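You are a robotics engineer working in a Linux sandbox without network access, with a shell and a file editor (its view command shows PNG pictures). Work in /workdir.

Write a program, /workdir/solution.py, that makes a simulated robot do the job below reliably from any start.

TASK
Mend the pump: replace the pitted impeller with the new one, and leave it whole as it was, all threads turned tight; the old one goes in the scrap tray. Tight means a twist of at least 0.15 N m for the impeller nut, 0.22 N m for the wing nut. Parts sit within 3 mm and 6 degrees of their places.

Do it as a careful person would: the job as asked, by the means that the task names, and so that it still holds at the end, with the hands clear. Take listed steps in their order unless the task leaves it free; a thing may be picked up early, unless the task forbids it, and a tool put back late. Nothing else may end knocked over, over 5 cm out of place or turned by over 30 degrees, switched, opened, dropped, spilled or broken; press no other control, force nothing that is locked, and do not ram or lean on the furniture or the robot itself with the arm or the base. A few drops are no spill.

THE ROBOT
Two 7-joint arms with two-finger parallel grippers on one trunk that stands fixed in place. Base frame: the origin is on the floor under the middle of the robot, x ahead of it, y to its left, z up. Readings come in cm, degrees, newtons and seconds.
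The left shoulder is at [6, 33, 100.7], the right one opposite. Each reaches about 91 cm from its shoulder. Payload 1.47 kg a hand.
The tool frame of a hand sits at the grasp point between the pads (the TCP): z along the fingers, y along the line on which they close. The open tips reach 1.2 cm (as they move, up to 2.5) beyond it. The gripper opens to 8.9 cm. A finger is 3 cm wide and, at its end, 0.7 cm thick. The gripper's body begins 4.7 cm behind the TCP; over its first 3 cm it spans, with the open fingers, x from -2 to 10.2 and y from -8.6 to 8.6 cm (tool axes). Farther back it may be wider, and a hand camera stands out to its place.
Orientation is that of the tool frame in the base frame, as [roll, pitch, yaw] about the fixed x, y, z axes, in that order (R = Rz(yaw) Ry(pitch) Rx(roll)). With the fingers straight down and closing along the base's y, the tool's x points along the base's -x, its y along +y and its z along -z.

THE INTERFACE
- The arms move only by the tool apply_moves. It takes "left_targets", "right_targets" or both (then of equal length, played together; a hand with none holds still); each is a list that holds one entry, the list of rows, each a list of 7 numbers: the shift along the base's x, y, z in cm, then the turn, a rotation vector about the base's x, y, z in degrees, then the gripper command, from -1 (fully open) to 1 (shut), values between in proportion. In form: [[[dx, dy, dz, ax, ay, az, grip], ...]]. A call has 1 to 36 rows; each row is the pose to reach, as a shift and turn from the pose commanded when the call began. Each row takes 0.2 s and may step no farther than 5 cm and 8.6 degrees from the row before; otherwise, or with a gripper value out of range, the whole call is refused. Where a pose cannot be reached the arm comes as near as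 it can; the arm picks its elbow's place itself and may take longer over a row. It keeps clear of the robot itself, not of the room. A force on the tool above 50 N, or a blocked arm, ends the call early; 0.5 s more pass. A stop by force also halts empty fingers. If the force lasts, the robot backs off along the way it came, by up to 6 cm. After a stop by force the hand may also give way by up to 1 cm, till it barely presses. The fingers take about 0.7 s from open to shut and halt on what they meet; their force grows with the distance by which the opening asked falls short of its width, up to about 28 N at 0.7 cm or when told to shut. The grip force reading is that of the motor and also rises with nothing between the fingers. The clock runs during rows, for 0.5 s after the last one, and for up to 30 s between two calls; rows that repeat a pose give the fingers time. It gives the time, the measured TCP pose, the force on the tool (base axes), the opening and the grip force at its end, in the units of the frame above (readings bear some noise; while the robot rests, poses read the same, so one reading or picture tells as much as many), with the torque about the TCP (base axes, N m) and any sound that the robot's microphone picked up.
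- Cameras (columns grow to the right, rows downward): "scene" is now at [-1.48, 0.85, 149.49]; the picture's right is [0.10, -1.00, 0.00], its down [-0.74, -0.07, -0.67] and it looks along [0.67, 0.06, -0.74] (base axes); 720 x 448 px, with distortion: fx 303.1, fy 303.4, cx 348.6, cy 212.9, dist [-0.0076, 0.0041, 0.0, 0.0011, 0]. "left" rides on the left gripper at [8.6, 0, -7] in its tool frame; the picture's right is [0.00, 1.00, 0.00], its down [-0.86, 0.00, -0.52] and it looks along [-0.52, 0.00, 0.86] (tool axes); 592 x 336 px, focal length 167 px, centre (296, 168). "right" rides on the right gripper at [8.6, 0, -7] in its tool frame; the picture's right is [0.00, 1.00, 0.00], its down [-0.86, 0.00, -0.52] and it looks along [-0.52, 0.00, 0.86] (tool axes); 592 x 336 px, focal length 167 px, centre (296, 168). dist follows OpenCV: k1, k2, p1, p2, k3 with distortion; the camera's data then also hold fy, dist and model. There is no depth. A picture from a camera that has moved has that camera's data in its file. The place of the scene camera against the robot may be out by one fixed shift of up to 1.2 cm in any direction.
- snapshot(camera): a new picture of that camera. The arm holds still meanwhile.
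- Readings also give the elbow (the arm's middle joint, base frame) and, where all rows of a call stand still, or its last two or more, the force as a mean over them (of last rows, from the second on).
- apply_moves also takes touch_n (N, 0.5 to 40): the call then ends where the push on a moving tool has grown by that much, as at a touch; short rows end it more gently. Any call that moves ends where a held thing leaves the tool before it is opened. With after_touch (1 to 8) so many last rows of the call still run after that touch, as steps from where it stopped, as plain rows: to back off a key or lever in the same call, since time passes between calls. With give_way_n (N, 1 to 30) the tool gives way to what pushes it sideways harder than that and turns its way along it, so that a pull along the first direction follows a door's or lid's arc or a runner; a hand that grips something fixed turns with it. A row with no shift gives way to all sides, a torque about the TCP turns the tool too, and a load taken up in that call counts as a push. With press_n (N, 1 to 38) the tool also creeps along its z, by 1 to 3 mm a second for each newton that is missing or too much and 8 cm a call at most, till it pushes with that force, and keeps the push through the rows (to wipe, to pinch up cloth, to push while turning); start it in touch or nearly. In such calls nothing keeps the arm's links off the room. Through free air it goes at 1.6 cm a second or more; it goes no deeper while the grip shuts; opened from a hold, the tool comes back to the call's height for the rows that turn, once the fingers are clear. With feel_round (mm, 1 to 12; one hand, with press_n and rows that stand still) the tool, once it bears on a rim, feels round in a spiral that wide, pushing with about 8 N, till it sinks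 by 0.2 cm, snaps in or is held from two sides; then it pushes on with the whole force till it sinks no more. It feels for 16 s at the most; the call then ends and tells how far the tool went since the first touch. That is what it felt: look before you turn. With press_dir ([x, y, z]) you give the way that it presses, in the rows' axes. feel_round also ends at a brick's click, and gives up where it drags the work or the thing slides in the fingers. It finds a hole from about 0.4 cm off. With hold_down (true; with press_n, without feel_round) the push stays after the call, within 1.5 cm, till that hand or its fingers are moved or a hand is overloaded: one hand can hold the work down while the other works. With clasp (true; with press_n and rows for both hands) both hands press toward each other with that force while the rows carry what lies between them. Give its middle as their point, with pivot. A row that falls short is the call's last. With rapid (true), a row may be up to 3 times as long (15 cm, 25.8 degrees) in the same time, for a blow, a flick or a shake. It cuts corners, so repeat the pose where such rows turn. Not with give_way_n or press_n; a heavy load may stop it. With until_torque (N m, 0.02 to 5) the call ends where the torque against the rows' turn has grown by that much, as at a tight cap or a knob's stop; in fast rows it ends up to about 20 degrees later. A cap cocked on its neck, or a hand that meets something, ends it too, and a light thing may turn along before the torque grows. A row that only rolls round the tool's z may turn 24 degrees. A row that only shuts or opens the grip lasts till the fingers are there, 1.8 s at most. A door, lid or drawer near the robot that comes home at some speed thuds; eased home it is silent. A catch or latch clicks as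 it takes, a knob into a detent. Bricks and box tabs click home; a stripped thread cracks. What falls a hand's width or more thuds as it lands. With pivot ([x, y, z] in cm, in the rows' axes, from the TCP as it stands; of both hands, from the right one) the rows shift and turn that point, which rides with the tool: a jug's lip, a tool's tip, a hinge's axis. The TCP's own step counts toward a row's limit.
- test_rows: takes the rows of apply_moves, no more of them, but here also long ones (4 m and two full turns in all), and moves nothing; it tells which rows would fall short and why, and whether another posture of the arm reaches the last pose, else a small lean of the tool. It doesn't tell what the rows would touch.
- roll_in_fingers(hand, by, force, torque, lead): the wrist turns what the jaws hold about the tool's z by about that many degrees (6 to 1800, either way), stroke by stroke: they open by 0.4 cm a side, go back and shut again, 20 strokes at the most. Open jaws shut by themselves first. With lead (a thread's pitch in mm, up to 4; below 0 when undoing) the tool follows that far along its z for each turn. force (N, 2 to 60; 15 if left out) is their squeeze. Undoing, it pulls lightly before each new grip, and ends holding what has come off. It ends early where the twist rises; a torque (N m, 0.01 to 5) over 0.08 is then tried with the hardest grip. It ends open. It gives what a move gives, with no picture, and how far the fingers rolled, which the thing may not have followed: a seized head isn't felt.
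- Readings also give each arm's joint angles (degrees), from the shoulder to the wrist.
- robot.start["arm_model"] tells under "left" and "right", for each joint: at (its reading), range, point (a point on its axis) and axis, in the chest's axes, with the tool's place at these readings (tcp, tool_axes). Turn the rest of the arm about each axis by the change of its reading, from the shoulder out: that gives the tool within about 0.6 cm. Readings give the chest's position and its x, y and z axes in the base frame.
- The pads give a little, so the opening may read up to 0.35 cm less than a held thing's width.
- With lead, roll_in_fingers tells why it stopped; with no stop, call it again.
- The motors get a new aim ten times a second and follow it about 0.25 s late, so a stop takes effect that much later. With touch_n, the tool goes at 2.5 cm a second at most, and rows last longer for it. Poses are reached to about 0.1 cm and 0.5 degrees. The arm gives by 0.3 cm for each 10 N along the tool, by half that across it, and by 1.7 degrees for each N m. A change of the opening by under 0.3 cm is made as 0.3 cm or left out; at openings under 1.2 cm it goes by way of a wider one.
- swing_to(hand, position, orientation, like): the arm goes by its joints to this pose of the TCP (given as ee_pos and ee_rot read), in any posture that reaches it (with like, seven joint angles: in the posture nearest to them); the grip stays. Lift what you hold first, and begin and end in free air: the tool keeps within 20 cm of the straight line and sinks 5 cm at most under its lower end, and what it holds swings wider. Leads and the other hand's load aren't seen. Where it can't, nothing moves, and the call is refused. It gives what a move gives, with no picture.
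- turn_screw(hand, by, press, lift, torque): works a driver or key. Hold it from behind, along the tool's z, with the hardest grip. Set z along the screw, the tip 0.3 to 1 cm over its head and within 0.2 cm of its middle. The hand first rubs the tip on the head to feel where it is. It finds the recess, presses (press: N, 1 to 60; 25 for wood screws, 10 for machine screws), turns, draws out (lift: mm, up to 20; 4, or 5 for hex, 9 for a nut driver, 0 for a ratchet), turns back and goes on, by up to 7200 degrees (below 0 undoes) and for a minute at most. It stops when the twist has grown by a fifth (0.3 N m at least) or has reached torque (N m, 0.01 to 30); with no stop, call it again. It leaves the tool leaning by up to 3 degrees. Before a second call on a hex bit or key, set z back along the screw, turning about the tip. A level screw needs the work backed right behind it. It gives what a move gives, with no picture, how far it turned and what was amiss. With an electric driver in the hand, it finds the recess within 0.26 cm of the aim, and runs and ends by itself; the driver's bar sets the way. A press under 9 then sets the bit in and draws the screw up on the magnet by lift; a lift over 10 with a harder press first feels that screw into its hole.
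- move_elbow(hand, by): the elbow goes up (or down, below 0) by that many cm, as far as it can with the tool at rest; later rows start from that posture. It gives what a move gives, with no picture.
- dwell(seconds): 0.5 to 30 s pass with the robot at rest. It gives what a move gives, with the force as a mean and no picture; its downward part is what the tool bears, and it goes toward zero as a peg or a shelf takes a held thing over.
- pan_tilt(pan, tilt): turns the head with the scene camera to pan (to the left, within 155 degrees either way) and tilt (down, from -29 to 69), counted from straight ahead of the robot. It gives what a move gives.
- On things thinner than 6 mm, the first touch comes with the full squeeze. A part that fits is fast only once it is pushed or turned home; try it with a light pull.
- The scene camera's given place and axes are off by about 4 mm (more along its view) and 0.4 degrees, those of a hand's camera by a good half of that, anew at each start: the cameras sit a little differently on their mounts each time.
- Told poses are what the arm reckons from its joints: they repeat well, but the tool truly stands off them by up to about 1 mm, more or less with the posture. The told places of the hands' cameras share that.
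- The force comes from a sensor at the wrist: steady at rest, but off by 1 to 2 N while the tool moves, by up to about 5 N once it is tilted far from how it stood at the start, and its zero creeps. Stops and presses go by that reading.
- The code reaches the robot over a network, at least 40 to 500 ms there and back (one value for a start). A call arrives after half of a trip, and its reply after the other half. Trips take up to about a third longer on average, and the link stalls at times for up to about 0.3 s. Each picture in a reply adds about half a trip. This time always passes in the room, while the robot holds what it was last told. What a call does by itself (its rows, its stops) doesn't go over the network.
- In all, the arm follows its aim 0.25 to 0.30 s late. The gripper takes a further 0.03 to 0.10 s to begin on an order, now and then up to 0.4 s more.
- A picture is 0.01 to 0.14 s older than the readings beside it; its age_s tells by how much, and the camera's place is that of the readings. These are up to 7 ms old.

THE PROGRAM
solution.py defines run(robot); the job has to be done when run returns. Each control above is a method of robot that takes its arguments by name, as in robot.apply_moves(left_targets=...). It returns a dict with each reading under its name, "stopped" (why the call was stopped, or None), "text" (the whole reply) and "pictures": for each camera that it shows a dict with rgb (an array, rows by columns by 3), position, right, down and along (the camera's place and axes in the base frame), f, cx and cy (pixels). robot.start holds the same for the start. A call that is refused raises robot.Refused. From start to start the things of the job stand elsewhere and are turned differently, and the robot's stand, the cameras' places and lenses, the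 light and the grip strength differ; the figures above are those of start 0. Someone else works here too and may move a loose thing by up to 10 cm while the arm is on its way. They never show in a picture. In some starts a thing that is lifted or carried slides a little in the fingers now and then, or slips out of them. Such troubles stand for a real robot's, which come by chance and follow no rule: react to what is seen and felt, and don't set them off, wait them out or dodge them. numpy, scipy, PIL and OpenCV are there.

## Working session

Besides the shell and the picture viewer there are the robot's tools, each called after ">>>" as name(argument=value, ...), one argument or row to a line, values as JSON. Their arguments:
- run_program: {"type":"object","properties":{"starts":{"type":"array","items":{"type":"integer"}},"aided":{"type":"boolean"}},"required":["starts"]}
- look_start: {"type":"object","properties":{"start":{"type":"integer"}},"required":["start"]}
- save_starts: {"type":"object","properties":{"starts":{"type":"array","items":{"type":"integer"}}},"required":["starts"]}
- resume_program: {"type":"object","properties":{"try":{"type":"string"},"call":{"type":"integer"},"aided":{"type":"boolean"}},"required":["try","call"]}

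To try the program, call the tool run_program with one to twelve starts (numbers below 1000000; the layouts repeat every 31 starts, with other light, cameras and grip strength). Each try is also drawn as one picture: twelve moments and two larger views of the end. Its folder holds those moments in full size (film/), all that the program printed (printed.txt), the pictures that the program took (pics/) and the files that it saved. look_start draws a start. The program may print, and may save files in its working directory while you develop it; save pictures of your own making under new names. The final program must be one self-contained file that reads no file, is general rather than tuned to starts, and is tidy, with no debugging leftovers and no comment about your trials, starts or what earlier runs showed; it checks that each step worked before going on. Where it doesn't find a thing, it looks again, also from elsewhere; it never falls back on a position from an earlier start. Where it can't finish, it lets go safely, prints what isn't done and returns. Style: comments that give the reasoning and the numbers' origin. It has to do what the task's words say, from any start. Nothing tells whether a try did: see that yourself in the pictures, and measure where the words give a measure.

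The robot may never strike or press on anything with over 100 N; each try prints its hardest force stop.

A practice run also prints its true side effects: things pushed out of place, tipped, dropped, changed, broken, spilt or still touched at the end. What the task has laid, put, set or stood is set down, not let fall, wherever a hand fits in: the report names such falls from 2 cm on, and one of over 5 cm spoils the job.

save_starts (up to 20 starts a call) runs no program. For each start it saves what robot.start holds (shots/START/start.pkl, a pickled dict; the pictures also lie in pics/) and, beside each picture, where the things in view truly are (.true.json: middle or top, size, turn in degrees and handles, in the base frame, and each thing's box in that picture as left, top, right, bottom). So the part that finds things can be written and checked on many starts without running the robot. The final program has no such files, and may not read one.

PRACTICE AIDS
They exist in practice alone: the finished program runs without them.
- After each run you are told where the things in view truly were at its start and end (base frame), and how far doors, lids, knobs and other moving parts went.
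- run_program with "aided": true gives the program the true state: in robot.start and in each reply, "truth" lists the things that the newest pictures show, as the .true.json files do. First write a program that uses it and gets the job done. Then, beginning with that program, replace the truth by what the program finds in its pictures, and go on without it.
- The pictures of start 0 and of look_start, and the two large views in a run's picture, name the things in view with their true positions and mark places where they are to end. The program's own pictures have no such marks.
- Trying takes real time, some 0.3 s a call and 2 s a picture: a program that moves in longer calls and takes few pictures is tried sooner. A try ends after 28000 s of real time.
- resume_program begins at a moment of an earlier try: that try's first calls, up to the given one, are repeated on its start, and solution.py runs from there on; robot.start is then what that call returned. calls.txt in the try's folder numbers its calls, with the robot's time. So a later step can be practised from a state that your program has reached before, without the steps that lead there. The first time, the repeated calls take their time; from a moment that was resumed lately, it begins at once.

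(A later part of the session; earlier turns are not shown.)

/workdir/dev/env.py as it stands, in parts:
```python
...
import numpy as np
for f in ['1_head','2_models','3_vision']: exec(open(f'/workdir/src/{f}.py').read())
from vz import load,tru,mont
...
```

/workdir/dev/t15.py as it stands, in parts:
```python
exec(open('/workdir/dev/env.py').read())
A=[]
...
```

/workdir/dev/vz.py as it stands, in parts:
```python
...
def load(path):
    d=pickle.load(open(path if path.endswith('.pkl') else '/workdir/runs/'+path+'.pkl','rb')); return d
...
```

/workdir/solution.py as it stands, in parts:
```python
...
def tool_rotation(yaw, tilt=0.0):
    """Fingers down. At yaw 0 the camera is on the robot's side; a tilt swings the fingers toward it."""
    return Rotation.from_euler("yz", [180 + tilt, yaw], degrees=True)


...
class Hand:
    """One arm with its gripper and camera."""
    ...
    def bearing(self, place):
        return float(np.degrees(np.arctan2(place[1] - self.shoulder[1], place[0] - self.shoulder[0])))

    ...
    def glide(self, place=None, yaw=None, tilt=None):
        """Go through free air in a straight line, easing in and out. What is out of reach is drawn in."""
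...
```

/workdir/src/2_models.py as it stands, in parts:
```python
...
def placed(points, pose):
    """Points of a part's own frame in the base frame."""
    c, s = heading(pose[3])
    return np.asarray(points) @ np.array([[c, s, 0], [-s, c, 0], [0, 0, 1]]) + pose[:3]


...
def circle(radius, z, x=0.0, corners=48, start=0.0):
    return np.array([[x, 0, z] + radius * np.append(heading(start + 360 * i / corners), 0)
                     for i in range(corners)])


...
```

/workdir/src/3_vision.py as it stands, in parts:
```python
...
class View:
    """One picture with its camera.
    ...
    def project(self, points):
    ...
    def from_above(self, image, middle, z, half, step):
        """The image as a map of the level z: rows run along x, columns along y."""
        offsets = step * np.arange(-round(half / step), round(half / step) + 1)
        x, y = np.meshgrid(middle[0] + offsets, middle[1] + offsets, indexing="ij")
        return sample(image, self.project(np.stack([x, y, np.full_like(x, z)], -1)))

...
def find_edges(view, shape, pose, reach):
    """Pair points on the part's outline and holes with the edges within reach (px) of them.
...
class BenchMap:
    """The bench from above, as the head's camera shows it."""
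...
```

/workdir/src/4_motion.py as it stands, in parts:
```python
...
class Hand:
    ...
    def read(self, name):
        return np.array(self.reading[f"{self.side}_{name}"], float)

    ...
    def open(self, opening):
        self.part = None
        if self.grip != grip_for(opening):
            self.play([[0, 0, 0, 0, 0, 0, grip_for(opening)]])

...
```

```bash
cd /workdir; grep -v "^      " runs/014_start0/printed.txt | cut -c1-250 | head -150
```

```text
  #1 2 survey>overviews>rest l n8 [-0.94 16.5  -2.2  38.37]  -> [40.02, 38.03, 102.7] [180.0, -0.2, -141.5] F[-0.2, 0.3, 0.0] Tz 0.0 w 8.87 g 0.2 q7 -138.6  
  #2 5 survey>overviews>rest r n8 [ -2.22 -19.08  -3.31 -38.37]  -> [39.97, -37.98, 102.71] [179.9, 0.2, 141.8] F[-0.1, 0.1, 0.1] Tz 0.0 w 8.87 g 0.0 q7 -120.1  
  #3 VIEW 1 survey>overviews>overview
  #4 10 survey>measure_pump>travel l n17 [ 27.34 -33.35  -4.7  -23.17]  -> [67.34, 4.65, 98.06] [179.8, -0.1, -164.7] F[-0.2, 0.1, 0.1] Tz 0.0 w 8.87 g 0.0 q7 -142.5  
  #5 VIEW 2 survey>measure_pump
  #6 13 survey>measure_pump>look_round>travel l n4 [ 0.77  0.46 -8.09  5.56]  -> [68.05, 5.12, 89.92] [179.9, -0.1, -159.2] F[0.0, 0.2, 0.1] Tz 0.0 w 8.87 g 0.0 q7 -139.5  
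  #7 VIEW 3 survey>measure_pump>look_round
  #8 18 survey>measure_pump>look_round>travel l n18 [ 0.03  0.01 -0.03 90.  ]  -> [68.11, 5.14, 89.87] [179.9, 0.1, -69.3] F[-0.1, 0.0, 0.2] Tz 0.01 w 8.87 g 0.1 q7 -54.2  
  #9 VIEW 4 survey>measure_pump>look_round
  #10 23 survey>measure_pump>look_round>travel l n18 [-0.02 -0.02  0.06 90.  ]  -> [68.1, 5.17, 89.98] [-180.0, -0.1, 20.6] F[-0.2, 0.1, 0.0] Tz 0.0 w 8.87 g 0.1 q7 31.5  
  #11 VIEW 5 survey>measure_pump>look_round
  #12 28 survey>measure_pump>look_round>travel l n18 [-0.03 -0.04 -0.04 90.  ]  -> [68.1, 5.06, 89.93] [179.8, -0.1, 110.6] F[-0.2, -0.2, 0.0] Tz 0.01 w 8.87 g 0.1 q7 118.3  
  #13 VIEW 6 survey>measure_pump>look_round
  #14 30 survey>measure_pump l n1 [0. 0. 0. 0.]  -> [68.1, 5.07, 89.93] [179.8, -0.1, 110.6] F[-0.1, -0.3, 0.1] Tz 0.01 w 2.96 g 0.0 q7 118.3  
  #15 32 survey>measure_pump l n1 [-0.15  0.02 -1.07 -0.  ]  -> [67.88, 5.07, 88.85] [179.8, -0.1, 110.6] F[-0.1, 0.2, 0.4] Tz 0.01 w 2.96 g 0.1 q7 117.7  
  #16 34 survey>measure_pump l n11 [ 0.   0.  -2.7  0. ] {'touch_n': 3} -> [67.99, 5.08, 87.51] [179.8, -0.1, 110.6] F[-0.6, 0.0, 0.4] Tz 0.0 w 2.99 g 0.6 q7 117.5 stopped in row 8 (left hand): the force on the tool changed by as much as was asked; t
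  #17 35 vey>measure_pump>look_round>travel>rest>rise l n1 [ 0.    0.    2.06 -0.  ]  -> [67.91, 5.07, 89.53] [179.8, -0.1, 110.6] F[0.1, 0.1, 0.2] Tz 0.0 w 2.96 g 0.1 q7 118.2  
  #18 40 survey>measure_pump>look_round>travel>rest l n18 [-27.9   32.94  13.13  32.66]  -> [40.04, 38.08, 102.71] [180.0, 0.2, 143.2] F[-0.1, 0.4, 0.3] Tz 0.0 w 2.96 g 0.1 q7 109.3  
  #19 45 survey>measure_pump>look_round>travel r n21 [ 26.    41.9  -12.63  24.96]  -> [65.99, 3.94, 90.09] [179.9, 0.3, 166.8] F[0.1, -0.2, 0.4] Tz 0.0 w 8.87 g 0.1 q7 -144.9  
  #20 VIEW 7 survey>measure_pump>look_round
  #21 50 survey>measure_pump>look_round>travel r n18 [  0.01  -0.08  -0.   -90.  ]  -> [65.99, 3.83, 90.09] [179.9, 0.3, 76.8] F[0.3, 0.0, 0.3] Tz 0.0 w 8.87 g 0.0 q7 -55.4  
  #22 VIEW 8 survey>measure_pump>look_round
  #23 55 survey>measure_pump>look_round>travel r n18 [ -0.     0.04   0.01 -90.  ]  -> [65.98, 3.96, 90.13] [-180.0, 0.1, -13.3] F[0.4, 0.0, 0.0] Tz 0.0 w 8.87 g 0.1 q7 33.4  
  #24 VIEW 9 survey>measure_pump>look_round
  #25 60 survey>measure_pump>look_round>travel r n18 [  0.04  -0.04  -0.01 -90.  ]  -> [66.06, 3.86, 90.06] [179.9, 0.3, -103.3] F[0.2, -0.2, 0.1] Tz 0.0 w 8.87 g 0.0 q7 121.4  
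  #26 VIEW 10 survey>measure_pump>look_round
  #27 63 take_off>lift_off>grasp_on_pump>travel r n3 [ 1.9  -5.73 -0.5  13.68]  -> [67.89, -1.83, 89.59] [179.8, 0.4, -89.7] F[-0.1, 0.0, 0.3] Tz 0.0 w 8.87 g 0.1 q7 99.4  
  #28 64 take_off>lift_off>grasp_on_pump r n1 [0. 0. 0. 0.]  -> [67.92, -1.86, 89.62] [179.9, 0.4, -89.6] F[0.0, 0.1, 0.1] Tz 0.0 w 4.59 g 0.0 q7 99.4  
  #29 VIEW 11 take_off>lift_off>grasp_on_pump>resight
  #30 66 take_off>lift_off>grasp_on_pump r n1 [ 0.01  0.02 -1.01 -0.43]  -> [67.95, -1.89, 88.59] [179.9, 0.4, -90.1] F[0.2, 0.1, 0.4] Tz -0.01 w 4.59 g 0.2 q7 99.3  
  #31 69 take_off>lift_off>grasp_on_pump r n8 [ 0.   0.  -3.5  0. ] {'touch_n': 6} -> [67.92, -1.81, 85.08] [179.9, 0.4, -90.1] F[0.1, 0.0, 0.4] Tz 0.0 w 4.59 g 0.1 q7 97.5  
  #32 70 take_off>lift_off>grasp_on_pump r n1 [0. 0. 0. 0.]  -> [67.96, -1.82, 85.11] [-180.0, 0.4, -90.1] F[0.9, 0.0, 0.3] Tz -0.01 w 1.56 g 28.3 q7 97.4  
  #33 73 take_off>lift_off>unscrew r n8 [  0.     0.     0.56 180.  ]  -> [67.94, -1.92, 85.19] [179.9, 0.3, 90.0] F[0.7, -1.1, -8.9] Tz 0.0 w 1.56 g 28.0 q7 -77.0  
  #34 78 take_off>lift_off>unscrew>regrip r n11 [   0.     0.    -0.5 -180. ]  -> [67.96, -1.81, 85.12] [179.8, 0.0, -90.1] F[-0.7, 0.1, 0.5] Tz 0.0 w 1.56 g 27.8 q7 98.2  
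  #35 81 take_off>lift_off>unscrew r n8 [  0.     0.     0.56 180.  ]  -> [67.91, -1.94, 85.29] [180.0, 0.5, 89.9] F[0.4, -1.1, -8.5] Tz 0.02 w 1.56 g 28.2 q7 -76.2  
  #36 86 take_off>lift_off>unscrew>regrip r n11 [   0.     0.    -0.5 -180. ]  -> [67.94, -1.85, 85.18] [-179.9, 0.1, -89.8] F[-0.1, -0.3, 0.1] Tz -0.05 w 1.56 g 27.8 q7 98.1  
  #37 88 take_off>lift_off>unscrew r n8 [  0.     0.     0.56 180.  ]  -> [67.95, -1.92, 85.34] [-180.0, 0.5, 90.2] F[0.2, -1.3, -7.8] Tz 0.02 w 1.56 g 27.5 q7 -76.0  
  #38 93 take_off>lift_off>unscrew>regrip r n11 [   0.     0.    -0.5 -180. ]  -> [67.96, -1.87, 85.26] [179.9, 0.0, -90.2] F[-2.0, -1.2, 1.1] Tz 0.01 w 1.56 g 27.7 q7 98.9  
  #39 96 take_off>lift_off>unscrew r n8 [  0.     0.     0.56 180.  ]  -> [67.95, -1.89, 85.46] [-180.0, 0.4, 90.0] F[0.1, -1.0, -7.4] Tz -0.03 w 1.53 g 28.1 q7 -75.4  
  #40 101 take_off>lift_off>unscrew>regrip r n11 [   0.     0.    -0.5 -180. ]  -> [67.96, -1.87, 85.33] [179.9, 0.1, -90.0] F[0.3, -0.3, 0.2] Tz -0.03 w 1.56 g 28.1 q7 98.6  
  #41 104 take_off>lift_off>unscrew r n8 [  0.     0.     0.56 180.  ]  -> [67.95, -1.87, 85.51] [-179.9, 0.1, 90.0] F[0.0, -0.7, -9.2] Tz -0.02 w 1.53 g 27.9 q7 -75.3  
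  #42 109 take_off>lift_off>unscrew>regrip r n11 [   0.     0.    -0.5 -180. ]  -> [67.95, -1.86, 85.36] [180.0, 0.0, -90.1] F[0.8, 0.3, 0.1] Tz -0.01 w 1.56 g 28.0 q7 98.9  
  #43 111 take_off>lift_off>unscrew r n8 [  0.     0.     0.56 180.  ]  -> [67.94, -1.88, 85.5] [-179.9, 0.5, 89.8] F[0.8, -0.9, -8.1] Tz -0.02 w 1.53 g 27.9 q7 -74.9  
  #44 116 take_off>lift_off>unscrew>regrip r n11 [   0.     0.    -0.5 -180. ]  -> [67.93, -1.8, 85.46] [-180.0, 0.2, -89.9] F[2.2, 1.7, 0.1] Tz -0.01 w 1.56 g 27.6 q7 98.6  
  #45 119 take_off>lift_off>unscrew r n8 [  0.     0.     0.56 180.  ]  -> [67.95, -1.95, 85.54] [-179.8, 0.2, 90.1] F[1.5, -1.2, -9.6] Tz -0.02 w 1.53 g 27.6 q7 -75.5  
  #46 124 take_off>lift_off>unscrew>regrip r n11 [   0.     0.    -0.5 -180. ]  -> [67.93, -1.87, 85.48] [179.9, 0.1, -89.8] F[0.3, 0.1, 0.1] Tz -0.03 w 1.56 g 27.8 q7 98.5  
  #47 126 take_off>lift_off>unscrew r n8 [  0.     0.     0.56 180.  ]  -> [67.95, -1.9, 85.69] [-179.8, 0.2, 89.9] F[0.9, -1.3, -8.8] Tz -0.02 w 1.53 g 28.3 q7 -74.9  
  #48 131 take_off>lift_off>unscrew>regrip r n11 [   0.     0.    -0.5 -180. ]  -> [67.97, -1.76, 85.62] [-179.9, 0.1, -90.2] F[2.0, 2.2, 1.1] Tz -0.02 w 1.53 g 28.1 q7 99.2  
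  #49 134 take_off>lift_off>unscrew r n8 [  0.     0.     0.56 180.  ]  -> [67.94, -1.99, 85.7] [179.9, 0.5, 90.1] F[0.5, -1.6, -7.8] Tz -0.01 w 1.53 g 27.8 q7 -74.5  
  #50 139 take_off>lift_off>unscrew>regrip r n11 [   0.     0.    -0.5 -180. ]  -> [67.95, -1.76, 85.65] [179.9, 0.1, -89.8] F[0.7, 2.5, 0.8] Tz -0.04 w 1.56 g 27.8 q7 99.1  
  #51 142 take_off>lift_off>unscrew r n8 [  0.     0.     0.56 180.  ]  -> [67.95, -1.96, 85.78] [179.9, 0.2, 90.1] F[-0.9, -1.1, -9.3] Tz -0.03 w 1.53 g 27.8 q7 -74.8  
  #52 147 take_off>lift_off>unscrew>regrip r n11 [   0.     0.    -0.5 -180. ]  -> [67.96, -1.75, 85.77] [-179.9, 0.3, -89.8] F[1.0, 2.8, 2.0] Tz -0.03 w 1.53 g 28.5 q7 99.1  
  #53 149 take_off>lift_off>unscrew r n8 [  0.     0.     0.56 180.  ]  -> [67.96, -2.01, 85.84] [-179.8, 0.7, 90.3] F[-0.8, -2.1, -5.3] Tz -0.03 w 1.53 g 27.5 q7 -74.2  
  #54 155 take_off>lift_off>unscrew>regrip r n11 [   0.     0.    -0.5 -180. ]  -> [67.96, -1.88, 85.7] [180.0, 0.0, -90.2] F[0.1, -2.2, 0.0] Tz -0.03 w 1.56 g 28.1 q7 99.6  
  #55 158 take_off>lift_off>unscrew r n8 [  0.     0.     0.56 180.  ]  -> [67.94, -1.88, 85.97] [-179.8, 0.1, 90.2] F[1.7, -1.7, -9.9] Tz -0.04 w 1.53 g 28.4 q7 -74.0  
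  #56 160 take_off>lift_off>unscrew r n5 [0.  0.  1.2 0. ] {'touch_n': 6} -> [67.94, -1.72, 86.97] [179.9, -0.1, 90.2] F[-2.2, -1.4, -0.4] Tz -0.02 w 0.41 g 26.0 q7 -73.7 stopped in row 4 (right hand): the force on the tool changed by as much as was 
Trouble in the step 'take off a wing nut': it slipped out of the fingers.
  #57 162 let_go r n1 [0. 0. 0. 0.]  -> [67.92, -1.79, 86.55] [179.8, 0.4, 90.3] F[0.6, 0.4, 0.1] Tz -0.01 w 3.4 g 0.1 q7 -73.6  
  #58 163 let_go>rise r n2 [ 0.    0.    2.61 -0.  ]  -> [67.93, -1.79, 89.21] [179.8, 0.4, 90.3] F[0.7, 0.7, -0.2] Tz 0.0 w 3.4 g 0.0 q7 -72.9  
  #59 164 search>travel r n1 [0. 0. 0. 0.]  -> [67.94, -1.81, 89.18] [179.8, 0.4, 90.2] F[0.3, 0.4, 0.1] Tz 0.0 w 3.4 g 0.1 q7 -72.9  
  #60 166 search r n1 [0. 0. 0. 0.]  -> [67.94, -1.81, 89.18] [179.8, 0.4, 90.2] F[0.4, 0.4, 0.0] Tz 0.0 w 8.87 g 0.1 q7 -72.9  
  #61 VIEW 12 search
  #62 168 take_off>lift_off>grasp_on_pump>travel>rise r n1 [0.   0.   0.41 0.  ]  -> [67.95, -1.81, 89.61] [179.8, 0.4, 90.2] F[0.5, 0.4, 0.0] Tz -0.01 w 8.87 g 0.0 q7 -72.8  
  #63 172 take_off>lift_off>grasp_on_pump>travel r n18 [ -0.01  -0.04   0.   -89.55]  -> [67.94, -1.89, 89.6] [179.8, 0.0, 0.4] F[0.5, 0.5, 0.1] Tz 0.0 w 8.87 g 0.2 q7 13.7  
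  #64 177 take_off>lift_off>grasp_on_pump>travel r n18 [ -0.01  -0.04   0.   -89.55]  -> [67.95, -1.93, 89.57] [-179.9, 0.1, -89.0] F[0.4, 0.5, 0.1] Tz 0.0 w 8.87 g 0.0 q7 100.3  
  #65 178 take_off>lift_off>grasp_on_pump r n1 [0. 0. 0. 0.]  -> [67.95, -1.93, 89.55] [-179.9, 0.1, -89.0] F[0.4, 0.5, 0.1] Tz 0.0 w 4.59 g 0.0 q7 100.3  
  #66 VIEW 13 take_off>lift_off>grasp_on_pump>resight
  #67 180 take_off>lift_off>grasp_on_pump r n1 [ 0.01  0.06 -0.93 -0.26]  -> [67.95, -1.86, 88.63] [180.0, 0.1, -89.2] F[0.4, 0.2, -0.3] Tz -0.01 w 4.59 g 0.0 q7 100.3  
  #68 183 take_off>lift_off>grasp_on_pump r n8 [ 0.   0.  -3.5  0. ] {'touch_n': 6} -> [67.93, -1.87, 85.15] [180.0, 0.1, -89.5] F[0.4, 0.3, 0.2] Tz -0.01 w 4.59 g 0.1 q7 99.3  
  #69 184 take_off>lift_off>grasp_on_pump r n1 [0. 0. 0. 0.]  -> [67.93, -1.87, 85.14] [180.0, 0.1, -89.5] F[0.3, 0.2, 0.1] Tz -0.01 w 1.67 g 28.1 q7 99.3  
  #70 187 take_off>lift_off>unscrew r n8 [  0.     0.     0.56 180.  ]  -> [67.91, -1.83, 85.76] [179.9, 0.1, 90.8] F[0.3, -0.2, -0.3] Tz 0.0 w 1.67 g 28.2 q7 -73.9  
  #71 189 take_off>lift_off>unscrew r n5 [0.  0.  1.2 0. ] {'touch_n': 6} -> [67.93, -1.83, 86.93] [179.9, 0.1, 90.6] F[0.2, 0.6, -0.2] Tz -0.01 w 1.67 g 28.0 q7 -73.4  
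  #72 190 take_off>lift_off>rise r n2 [ 0.    0.    2.68 -0.  ]  -> [67.98, -1.91, 89.57] [180.0, 0.1, 90.6] F[0.5, 0.3, -0.4] Tz -0.01 w 1.67 g 27.7 q7 -72.6  
  #73 VIEW 14 take_off>park>overview
  #74 195 take_off>park>set_down>travel r n19 [ -1.96  -3.84   0.   -97.5 ]  -> [66.0, -5.73, 89.58] [180.0, 0.2, -6.8] F[0.5, 0.3, -0.2] Tz -0.01 w 1.67 g 28.0 q7 14.5  
  #75 200 take_off>park>set_down>travel r n19 [ -1.96  -3.84   0.   -97.5 ]  -> [64.0, -9.52, 89.65] [179.9, 0.3, -104.3] F[0.3, 0.3, -0.3] Tz -0.01 w 1.67 g 27.5 q7 101.7  
  #76 202 take_off>park>set_down r n4 [ 0.    0.   -8.23 -0.  ]  -> [64.01, -9.51, 81.35] [179.9, 0.3, -104.3] F[0.5, 0.3, -0.3] Tz -0.02 w 1.67 g 28.1 q7 99.5  
  #77 207 take_off>park>set_down r n21 [ 0.   0.  -5.1  0. ] {'touch_n': 2.5} -> [64.04, -9.54, 76.46] [179.9, 0.3, -104.3] F[0.7, 0.4, 0.4] Tz 0.0 w 1.67 g 27.7 q7 98.0 stopped in row 21 (right hand): the force on the tool changed by as much as was 
  #78 208 take_off>park>set_down r n1 [0. 0. 0. 0.]  -> [64.03, -9.54, 76.45] [179.9, 0.3, -104.3] F[0.4, 0.5, 0.0] Tz 0.0 w 4.59 g 0.0 q7 98.0  
  #79 210 take_off>park>set_down r n2 [0. 0. 5. 0.]  -> [64.05, -9.55, 81.54] [-180.0, 0.3, -104.3] F[0.4, 0.4, -0.2] Tz -0.01 w 4.59 g 0.1 q7 99.5  
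  #80 VIEW 15 take_off>park>set_down>resight
  #81 212 _off>lift_off>grasp_on_pump>travel>rest>rise r n4 [0.   0.   8.08 0.  ]  -> [64.04, -9.54, 89.57] [179.9, 0.3, -104.3] F[0.4, 0.3, -0.2] Tz -0.01 w 4.59 g 0.1 q7 102.0  
  #82 216 take_off>lift_off>grasp_on_pump>travel>rest r n16 [-24.02 -28.44  13.13 -30.37]  -> [39.98, -37.98, 102.64] [180.0, 0.3, -134.5] F[0.5, 0.5, -0.1] Tz -0.01 w 4.59 g 0.0 q7 96.2  
  #83 222 take_off>lift_off>grasp_on_pump>travel l n23 [  13.93  -13.07   -6.56 -116.57]  -> [53.99, 25.0, 96.12] [179.9, 0.1, 26.8] F[-0.2, -0.1, 0.0] Tz 0.0 w 2.96 g 0.1 q7 41.9  
  #84 228 take_off>lift_off>grasp_on_pump>travel l n23 [  13.93  -13.07   -6.56 -116.57]  -> [67.92, 11.93, 89.62] [180.0, 0.0, -90.1] F[0.0, 0.0, -0.1] Tz -0.02 w 2.96 g 0.0 q7 -49.3  
  #85 229 take_off>lift_off>grasp_on_pump l n1 [0. 0. 0. 0.]  -> [67.91, 11.92, 89.6] [180.0, 0.0, -90.2] F[-0.3, 0.0, 0.1] Tz -0.01 w 4.56 g 0.1 q7 -49.3  
  #86 VIEW 16 take_off>lift_off>grasp_on_pump>resight
  #87 231 take_off>lift_off>grasp_on_pump l n1 [ 0.03 -0.02 -0.97 -0.05]  -> [67.93, 11.93, 88.67] [179.9, 0.0, -90.2] F[0.0, 0.0, 0.3] Tz 0.0 w 4.56 g 0.2 q7 -49.0  
  #88 233 take_off>lift_off>grasp_on_pump l n8 [ 0.   0.  -3.5  0. ] {'touch_n': 6} -> [67.91, 11.89, 85.12] [179.9, 0.0, -90.2] F[0.1, 0.1, 0.1] Tz -0.01 w 4.56 g 0.2 q7 -48.4  
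  #89 235 take_off>lift_off>grasp_on_pump l n1 [0. 0. 0. 0.]  -> [67.9, 11.9, 85.12] [179.9, 0.0, -90.2] F[-0.5, 0.1, 0.1] Tz 0.01 w 1.56 g 27.8 q7 -48.4  
  #90 238 take_off>lift_off>unscrew l n8 [  0.     0.     0.56 180.  ]  -> [67.92, 11.78, 85.25] [-179.8, 0.3, 90.3] F[1.8, -3.0, -7.5] Tz -0.04 w 1.53 g 28.3 q7 127.9  
  #91 243 take_off>lift_off>unscrew>regrip l n11 [   0.     0.    -0.5 -180. ]  -> [67.91, 11.92, 85.16] [180.0, 0.4, -90.1] F[0.0, 0.7, 0.0] Tz -0.04 w 1.56 g 28.0 q7 -44.7  
  #92 246 take_off>lift_off>unscrew l n8 [  0.     0.     0.56 180.  ]  -> [67.92, 11.73, 85.3] [179.9, 0.4, 90.1] F[3.1, -3.6, -8.3] Tz -0.01 w 1.56 g 27.9 q7 128.3  
  #93 250 take_off>lift_off>unscrew>regrip l n11 [   0.     0.    -0.5 -180. ]  -> [67.92, 11.88, 85.27] [179.9, 0.0, -90.1] F[1.2, -1.6, 1.0] Tz -0.04 w 1.56 g 28.2 q7 -44.7  
  #94 253 take_off>lift_off>unscrew l n8 [  0.     0.     0.56 180.  ]  -> [67.9, 11.79, 85.39] [-179.9, 0.6, 90.2] F[2.6, -3.6, -7.4] Tz -0.02 w 1.53 g 28.3 q7 128.3  
  #95 257 take_off>lift_off>unscrew>regrip l n11 [   0.     0.    -0.5 -180. ]  -> [67.93, 11.91, 85.32] [-180.0, 0.1, -90.2] F[-0.3, 0.3, -0.2] Tz -0.04 w 1.56 g 27.7 q7 -44.6  
  #96 260 take_off>lift_off>unscrew l n8 [  0.     0.     0.56 180.  ]  -> [67.9, 11.74, 85.42] [179.9, 0.5, 90.1] F[1.5, -3.8, -7.7] Tz -0.04 w 1.53 g 28.1 q7 128.8  
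  #97 264 take_off>lift_off>unscrew>regrip l n11 [   0.     0.    -0.5 -180. ]  -> [67.92, 11.93, 85.32] [179.9, 0.0, -90.2] F[-1.3, 1.9, 0.0] Tz -0.01 w 1.56 g 28.5 q7 -44.6  
  #98 267 take_off>lift_off>unscrew l n8 [  0.     0.     0.56 180.  ]  -> [67.93, 11.73, 85.49] [-179.8, 0.5, 90.1] F[1.6, -3.8, -6.8] Tz -0.02 w 1.56 g 27.9 q7 128.5  
  #99 272 take_off>lift_off>unscrew>regrip l n11 [   0.     0.    -0.5 -180. ]  -> [67.92, 11.91, 85.39] [179.9, 0.0, -90.2] F[-2.0, 1.1, 0.0] Tz 0.0 w 1.56 g 27.5 q7 -44.7  
  #100 274 take_off>lift_off>unscrew l n8 [  0.     0.     0.56 180.  ]  -> [67.92, 11.75, 85.54] [179.9, 0.5, 90.1] F[3.4, -4.0, -6.6] Tz -0.02 w 1.53 g 27.9 q7 128.8  
  #101 279 take_off>lift_off>unscrew>regrip l n11 [   0.     0.    -0.5 -180. ]  -> [67.9, 11.89, 85.48] [180.0, 0.1, -90.1] F[0.0, -0.1, 0.0] Tz -0.01 w 1.56 g 27.7 q7 -44.4  
  #102 282 take_off>lift_off>unscrew l n8 [  0.     0.     0.56 180.  ]  -> [67.92, 11.74, 85.6] [-179.8, 0.4, 90.2] F[3.6, -4.4, -8.8] Tz -0.03 w 1.53 g 27.4 q7 128.7  
  #103 286 take_off>lift_off>unscrew>regrip l n11 [   0.     0.    -0.5 -180. ]  -> [67.91, 11.89, 85.56] [-180.0, 0.2, -90.3] F[-0.2, -0.7, -0.2] Tz -0.02 w 1.56 g 27.8 q7 -44.6  
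  #104 289 take_off>lift_off>unscrew l n8 [  0.     0.     0.56 180.  ]  -> [67.93, 11.73, 85.63] [-179.6, 0.4, 90.1] F[3.7, -4.3, -9.0] Tz -0.03 w 1.53 g 27.9 q7 129.2  
  #105 294 take_off>lift_off>unscrew>regrip l n11 [   0.     0.    -0.5 -180. ]  -> [67.92, 11.94, 85.58] [179.9, 0.1, -90.3] F[-2.0, 1.5, 0.2] Tz -0.04 w 1.56 g 28.3 q7 -44.5  
  #106 296 take_off>lift_off>unscrew l n8 [  0.     0.     0.56 180.  ]  -> [67.9, 11.72, 85.66] [179.9, 0.4, 90.2] F[1.6, -3.5, -5.9] Tz -0.04 w 1.56 g 27.8 q7 130.0  
  #107 301 take_off>lift_off>unscrew>regrip l n11 [   0.     0.    -0.5 -180. ]  -> [67.89, 11.9, 85.67] [-179.8, 0.1, -90.1] F[-0.9, 0.9, 1.6] Tz -0.03 w 1.53 g 28.1 q7 -43.8  
  #108 304 take_off>lift_off>unscrew l n8 [  0.     0.     0.56 180.  ]  -> [67.93, 11.75, 85.8] [-179.9, 0.4, 90.1] F[3.4, -4.7, -8.3] Tz -0.03 w 1.53 g 27.7 q7 129.9  
  #109 309 take_off>lift_off>unscrew>regrip l n11 [   0.     0.    -0.5 -180. ]  -> [67.91, 11.94, 85.65] [179.8, 0.2, -90.2] F[-1.2, 0.9, 0.1] Tz -0.04 w 1.56 g 27.5 q7 -44.0  
  #110 311 take_off>lift_off>unscrew l n8 [  0.     0.     0.56 180.  ]  -> [67.91, 11.71, 85.85] [-179.7, 0.5, 90.1] F[0.5, -2.8, -7.8] Tz -0.04 w 1.53 g 27.4 q7 129.9  
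  #111 316 take_off>lift_off>unscrew>regrip l n11 [   0.     0.    -0.5 -180. ]  -> [67.94, 11.9, 85.78] [179.8, 0.2, -90.2] F[-0.1, 0.1, 0.0] Tz -0.04 w 1.56 g 28.0 q7 -44.0  
  #112 319 take_off>lift_off>unscrew l n8 [  0.     0.     0.56 180.  ]  -> [67.9, 11.72, 85.85] [179.8, 0.1, 90.3] F[3.2, -3.5, -7.6] Tz -0.04 w 1.53 g 27.8 q7 131.1  
  #113 324 take_off>lift_off>unscrew>regrip l n11 [   0.     0.    -0.5 -180. ]  -> [67.89, 11.89, 85.83] [-179.9, 0.0, -90.0] F[-0.3, -0.1, -0.1] Tz -0.04 w 1.56 g 28.1 q7 -43.4  
  #114 326 take_off>lift_off>unscrew l n8 [  0.     0.     0.56 180.  ]  -> [67.95, 11.93, 86.32] [179.9, 0.0, 89.9] F[-0.6, 1.0, -0.5] Tz 0.0 w 1.56 g 27.4 q7 130.7  
  #115 328 take_off>lift_off>unscrew l n5 [0.  0.  1.2 0. ] {'touch_n': 6} -> [67.93, 11.89, 87.65] [180.0, 0.2, 89.8] F[-0.4, -0.2, -0.3] Tz 0.0 w 1.56 g 28.3 q7 130.2  
  #116 329 take_off>lift_off>rise l n1 [0.   0.   1.92 0.  ]  -> [67.91, 11.91, 89.52] [180.0, 0.2, 89.8] F[-0.1, -0.1, -0.4] Tz 0.0 w 1.56 g 27.7 q7 129.6  
  #117 VIEW 17 take_off>park>overview
  #118 336 take_off>park>set_down>travel l n26 [  -6.43    0.56    0.   -135.  ]  -> [61.54, 12.41, 89.53] [-180.0, 0.0, -45.1] F[0.0, 0.0, -0.2] Tz 0.0 w 1.5 g 28.2 q7 7.2  
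  #119 342 take_off>park>set_down>travel l n26 [  -6.43    0.56    0.   -135.  ]  -> [55.02, 12.97, 89.51] [-179.8, 0.1, -180.0] F[-0.3, 0.0, -0.3] Tz 0.0 w 1.43 g 27.7 q7 -116.5  
  #120 344 take_off>park>set_down l n4 [ 0.    0.   -8.23  0.  ]  -> [55.04, 13.02, 81.29] [-179.8, 0.1, -180.0] F[-0.2, -0.1, 0.0] Tz 0.01 w 1.43 g 27.6 q7 -114.7  
  #121 348 take_off>park>set_down l n21 [ 0.   0.  -5.1  0. ] {'touch_n': 2.5} -> [55.09, 13.01, 77.21] [-179.8, 0.1, -180.0] F[-0.2, -0.3, 0.2] Tz -0.01 w 1.43 g 28.4 q7 -114.1 stopped in row 19 (left hand): the force on the tool changed by as much 
  #122 350 take_off>park>set_down l n1 [0. 0. 0. 0.]  -> [55.09, 13.01, 77.21] [-179.8, 0.1, -180.0] F[-0.3, -0.1, 0.2] Tz -0.01 w 4.62 g 0.1 q7 -114.1  
  #123 351 take_off>park>set_down l n2 [0. 0. 5. 0.]  -> [55.07, 13.0, 82.23] [-179.8, 0.2, -180.0] F[-0.1, -0.1, 0.3] Tz -0.01 w 4.62 g 0.1 q7 -115.1  
  #124 VIEW 18 take_off>park>set_down>resight
  #125 354 take_off>lift_off>grasp_on_pump>travel>rise l n3 [0.  0.  7.3 0. ]  -> [55.07, 13.04, 89.59] [-179.7, 0.2, -180.0] F[-0.1, -0.1, 0.1] Tz 0.0 w 4.62 g 0.1 q7 -116.7  
  #126 358 take_off>lift_off>grasp_on_pump>travel l n18 [ 6.45 -3.95  0.   90.02]  -> [61.52, 9.06, 89.51] [180.0, 0.1, -89.9] F[-0.4, -0.2, 0.1] Tz 0.0 w 4.62 g 0.1 q7 -34.6  
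  #127 363 take_off>lift_off>grasp_on_pump>travel l n18 [ 6.45 -3.95  0.   90.02]  -> [67.96, 5.11, 89.49] [180.0, 0.2, 0.0] F[-0.1, -0.4, 0.3] Tz 0.0 w 4.62 g 0.1 q7 45.5  
  #128 364 take_off>lift_off>grasp_on_pump l n1 [0. 0. 0. 0.]  -> [67.96, 5.11, 89.49] [180.0, 0.2, 0.0] F[-0.3, -0.5, 0.3] Tz 0.0 w 5.58 g 0.0 q7 45.5  
  #129 VIEW 19 take_off>lift_off>grasp_on_pump>resight
  #130 366 take_off>lift_off>grasp_on_pump l n1 [-0.    0.01 -0.48 -0.09]  -> [67.96, 5.13, 89.04] [180.0, 0.2, 0.0] F[0.0, -0.5, 0.0] Tz 0.0 w 5.58 g 0.1 q7 45.7  
  #131 368 take_off>lift_off>grasp_on_pump l n8 [ 0.   0.  -3.5  0. ] {'touch_n': 6} -> [67.92, 5.13, 85.54] [-180.0, 0.2, 0.0] F[-0.3, -0.2, 0.3] Tz 0.0 w 5.58 g 0.1 q7 47.0  
  #132 370 take_off>lift_off>grasp_on_pump l n1 [0. 0. 0. 0.]  -> [67.93, 5.08, 85.59] [180.0, 0.1, 0.0] F[-0.3, 0.3, 2.3] Tz -0.02 w 4.22 g 27.9 q7 47.0  
  #133 372 take_off>lift_off l n5 [0.   0.   2.25 0.  ] {'touch_n': 20} -> [67.93, 5.12, 87.74] [180.0, 0.2, -0.1] F[-0.2, -0.3, -2.8] Tz 0.0 w 4.22 g 27.2 q7 46.2  
  #134 374 take_off>lift_off>rise l n1 [ 0.    0.    1.85 -0.  ]  -> [67.93, 5.14, 89.58] [180.0, 0.2, -0.1] F[-0.4, -0.2, -3.0] Tz 0.0 w 4.22 g 27.3 q7 45.4  
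  #135 VIEW 20 take_off>park>overview
Trouble in the step 'take off the cover': there is no room to set it down.
  #136 VIEW 21 let_go>park>overview
  #137 378 let_go l n36 [ 0.  0. -9.  0.] {'touch_n': 5} -> [67.96, 5.12, 87.24] [180.0, 0.2, 0.0] F[-0.3, -0.5, -2.6] Tz 0.0 w 4.22 g 27.7 q7 46.4 stopped in row 12 (left hand): the force on the tool changed by as much as was asked; the  
  #138 379 let_go l n1 [0. 0. 0. 0.]  -> [67.96, 5.11, 87.24] [180.0, 0.2, -0.1] F[-0.4, -0.4, 0.1] Tz 0.0 w 5.51 g 0.1 q7 46.4  
  #139 380 let_go>rise l n1 [ 0.    0.    2.33 -0.  ]  -> [67.95, 5.1, 89.47] [-180.0, 0.3, 0.0] F[-0.4, -0.5, 0.1] Tz 0.0 w 5.51 g 0.0 q7 45.5  
  #140 382 search>travel l n1 [ 0.  0.  0. -0.]  -> [67.92, 5.1, 89.55] [-180.0, 0.2, -0.1] F[-0.2, -0.2, -0.1] Tz -0.01 w 5.51 g 0.0 q7 45.5  
  #141 383 search l n1 [0. 0. 0. 0.]  -> [67.92, 5.1, 89.55] [-180.0, 0.2, -0.1] F[-0.2, -0.3, -0.1] Tz -0.01 w 8.87 g 0.1 q7 45.5  
  #142 VIEW 22 search
  #143 385 take_off>lift_off>grasp_on_pump>travel l n1 [ 0.03  0.03  0.   -0.02]  -> [68.02, 5.12, 89.53] [-180.0, 0.2, -0.1] F[-0.4, -0.4, 0.1] Tz 0.01 w 8.87 g 0.0 q7 45.3  
  #144 386 take_off>lift_off>grasp_on_pump l n1 [0. 0. 0. 0.]  -> [68.02, 5.11, 89.54] [-180.0, 0.2, -0.1] F[-0.5, -0.1, -0.2] Tz 0.0 w 5.47 g 0.0 q7 45.3  
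  #145 VIEW 23 take_off>lift_off>grasp_on_pump>resight
  #146 388 take_off>lift_off>grasp_on_pump l n1 [-0.07 -0.   -0.6  -0.05]  -> [67.87, 5.14, 88.96] [-180.0, 0.2, -0.1] F[-0.2, -0.4, 0.7] Tz 0.0 w 5.47 g 0.0 q7 45.8  
  #147 391 take_off>lift_off>grasp_on_pump l n8 [ 0.   0.  -3.5  0. ] {'touch_n': 6} -> [67.91, 5.11, 85.45] [-180.0, 0.3, 0.0] F[-0.5, -0.4, 0.2] Tz 0.0 w 5.47 g 0.1 q7 47.0  
  #148 393 take_off>lift_off>grasp_on_pump l n1 [0. 0. 0. 0.]  -> [67.88, 5.07, 85.46] [-180.0, 0.2, -0.1] F[1.3, -2.7, 0.1] Tz 0.03 w 4.22 g 28.0 q7 47.1  
```

```bash
cd /workdir; cat > dev/e2.py <<'E'
import sys,glob,pickle; sys.path.insert(0,'/workdir/dev')
import numpy as np
for f in ['1_head','2_models','3_vision','4_motion']: exec(open(f'/workdir/src/{f}.py').read())
from vz import mont
np.set_printoptions(precision=3,suppress=True,linewidth=200)
def rv(run,n):
    d=pickle.load(open(f'/workdir/runs/{run}/v{n:03d}.pkl','rb')); p=dict(d['pic']); p['rgb']=cv2.imdecode(np.frombuffer(p['png'],np.uint8),cv2.IMREAD_COLOR)
    h=d['hand']; h=h and (h[0],Rotation.from_quat(h[1]),h[2])
    v=View(p,d['mount'],h); v.raw=p['rgb']; v.d=d; v.name=f'{run}:{n}'; v.hand=h; return v
def tr(v,name):
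    return [x for x in (v.d['truth'] or []) if x['name'].startswith(name)]
def draw(v,shape,pose,half=100,k=2.5,reach=2,mask=True):
    pose=np.array(pose,float)
    uv=v.project(pose[:3]+[0,0,shape.level]); off=half-uv
    M=np.array([[k,0,off[0]*k],[0,k,off[1]*k]],float)
    src=v.raw.copy()
    if mask: src[...,2]=np.where(v.clear>0,src[...,2],np.minimum(255,src[...,2]+50.))
    im=cv2.warpAffine(src,M,(int(2*half*k),int(2*half*k)),flags=cv2.INTER_CUBIC); im=(255*(im/255.)**0.8).astype(np.uint8)
    pts,n,px,w=find_edges(v,shape,pose,reach)
    for q,e,ww in zip(v.project(placed(pts,pose)),px,w):
        cv2.circle(im,tuple(np.int32(np.round((q+off)*k))),1,(0,255,255),-1)
        if ww>0.3: cv2.circle(im,tuple(np.int32(np.round((e+off)*k))),1,(255,0,255),-1)
    cv2.putText(im,v.name[-28:],(5,18),0,0.5,(255,255,0),1); return im
E
cat dev/vz.py | tail -20
python3 - <<'E'
exec(open('/workdir/dev/e2.py').read())
ims=[]
for run,n in (('014_start0',1),('014_start0',20)):
    v=rv(run,n); b=BenchMap(v,74)
    top=v.from_above(v.raw,b.MIDDLE,74,b.HALF,b.STEP)[::-1,::-1]
    room=np.clip(b._room*20,0,255).astype(np.uint8)[::-1,::-1]
    print(b._room.max())
    ims.append(np.hstack([v.raw,cv2.resize(top,(448,448)),cv2.resize(np.dstack([room]*3),(448,448))]))
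cv2.imwrite('/workdir/m.png',np.vstack(ims)[...,::-1])
E
```

```text
def tru(d,name):
    return [x for x in (d['truth'] or []) if x['name']==name and 'centre' in x]
def mont(ims,nc,fn='/workdir/m.png'):
    ims=list(ims)
    while len(ims)%nc: ims.append(ims[0]*0)
    cv2.imwrite(fn,np.vstack([np.hstack(ims[i:i+nc]) for i in range(0,len(ims),nc)])[:,:,::-1])
def grid(im,half,res,step=1):
    im=im.copy(); n=im.shape[0]
    for k in np.arange(-int(half),int(half)+.01,step):
        for j in np.arange(-int(half),int(half)+.01,step):
            cv2.circle(im,(int(round((k+half)/res)),int(round((half-j)/res))),1,(0,255,255) if (k or j) else (255,0,255),-1)
    return im
def crop(name,P,half=60,k=5,dm=None,pts=None):
    d=load(name); v=V(d['pic'],dm); uv=v.proj(P)
    M=np.array([[k,0,(half-uv[0])*k],[0,k,(half-uv[1])*k]],float)
    im=cv2.warpAffine(v.rgb,M,(2*half*k,2*half*k),flags=cv2.INTER_CUBIC)
    im=(255*(im/255.)**0.8).astype(np.uint8)
    if pts is not None:
        for q in v.proj(pts): cv2.circle(im,(int((q[0]+half-uv[0])*k),int((q[1]+half-uv[1])*k)),1,(0,255,255),-1)
    cv2.putText(im,name,(5,18),0,0.5,(255,255,0),1); return im
24.378296
24.772095
```

View /workdir/m.png

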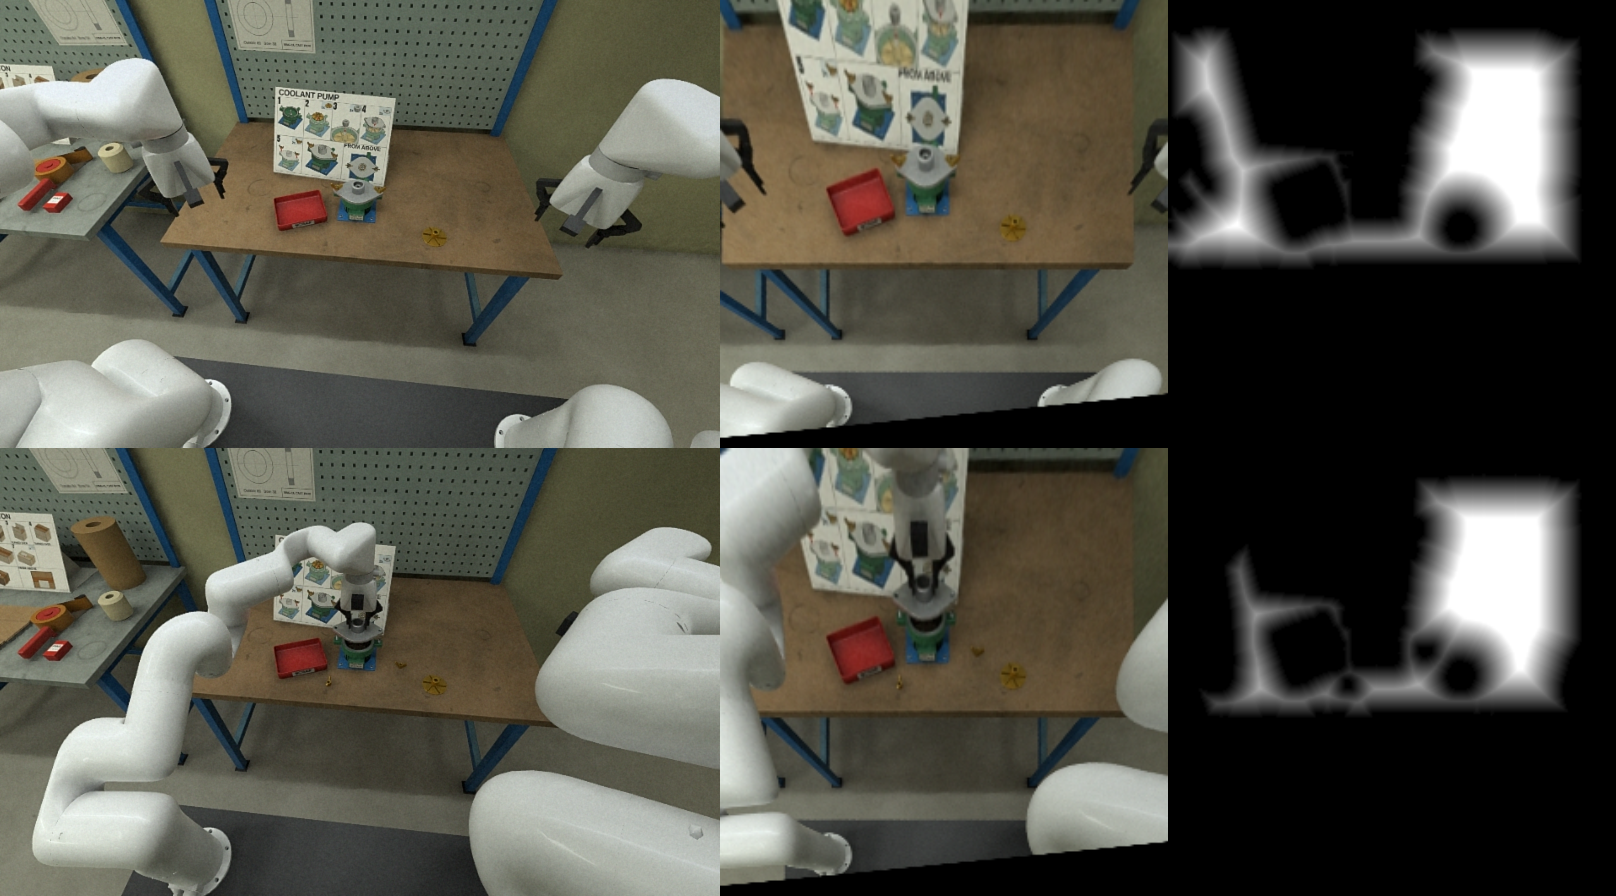

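```bash
cd /workdir; cat src/[1-4]_*.py > solution.py; cat >> solution.py <<'E'
np.set_printoptions(precision=1, suppress=True, linewidth=220)
def run(robot):
    hands=[Hand(robot,"left"),Hand(robot,"right")]
    def show(h,tag): print(h.side[0],tag,h.reading["t"],h.position,h.read("joint angles"),h.read("elbow"),"OUT" if "out of reach" in h.reading["text"] else "")
    for h in hands:
        show(h,"start")
        place=h.shoulder+[34,5*h.sign,2]; b=h.bearing(place)
        q=h.read("joint angles")
        like=[-h.sign*b,-25,0,q[3],0,q[5],h.sign*-120]
        try:
            h.reading=robot.swing_to(hand=h.side,position=place.tolist(),orientation=tool_rotation(b+60).as_euler("xyz",degrees=True).tolist(),like=like)
            print(h.reading["text"][:200])
        except robot.Refused as e: print("REF",e)
        h.aim,h.aim_rotation=h.position,h.rotation
        show(h,"swung")
    for h in hands:
        s=h.sign
        for rep in range(2):
            for p,psi in (([68,3*s,98],60),([68,3*s,92],300),([55,0,92],180),([55,40*s,92],60),([72,30*s,92],200),([68,-1*s,92],100),([40,38*s,102.7],100)):
                h.glide(np.array(p,float),h.bearing(p)+psi,0); show(h,str(psi))
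E
```

```text
(no output)
```

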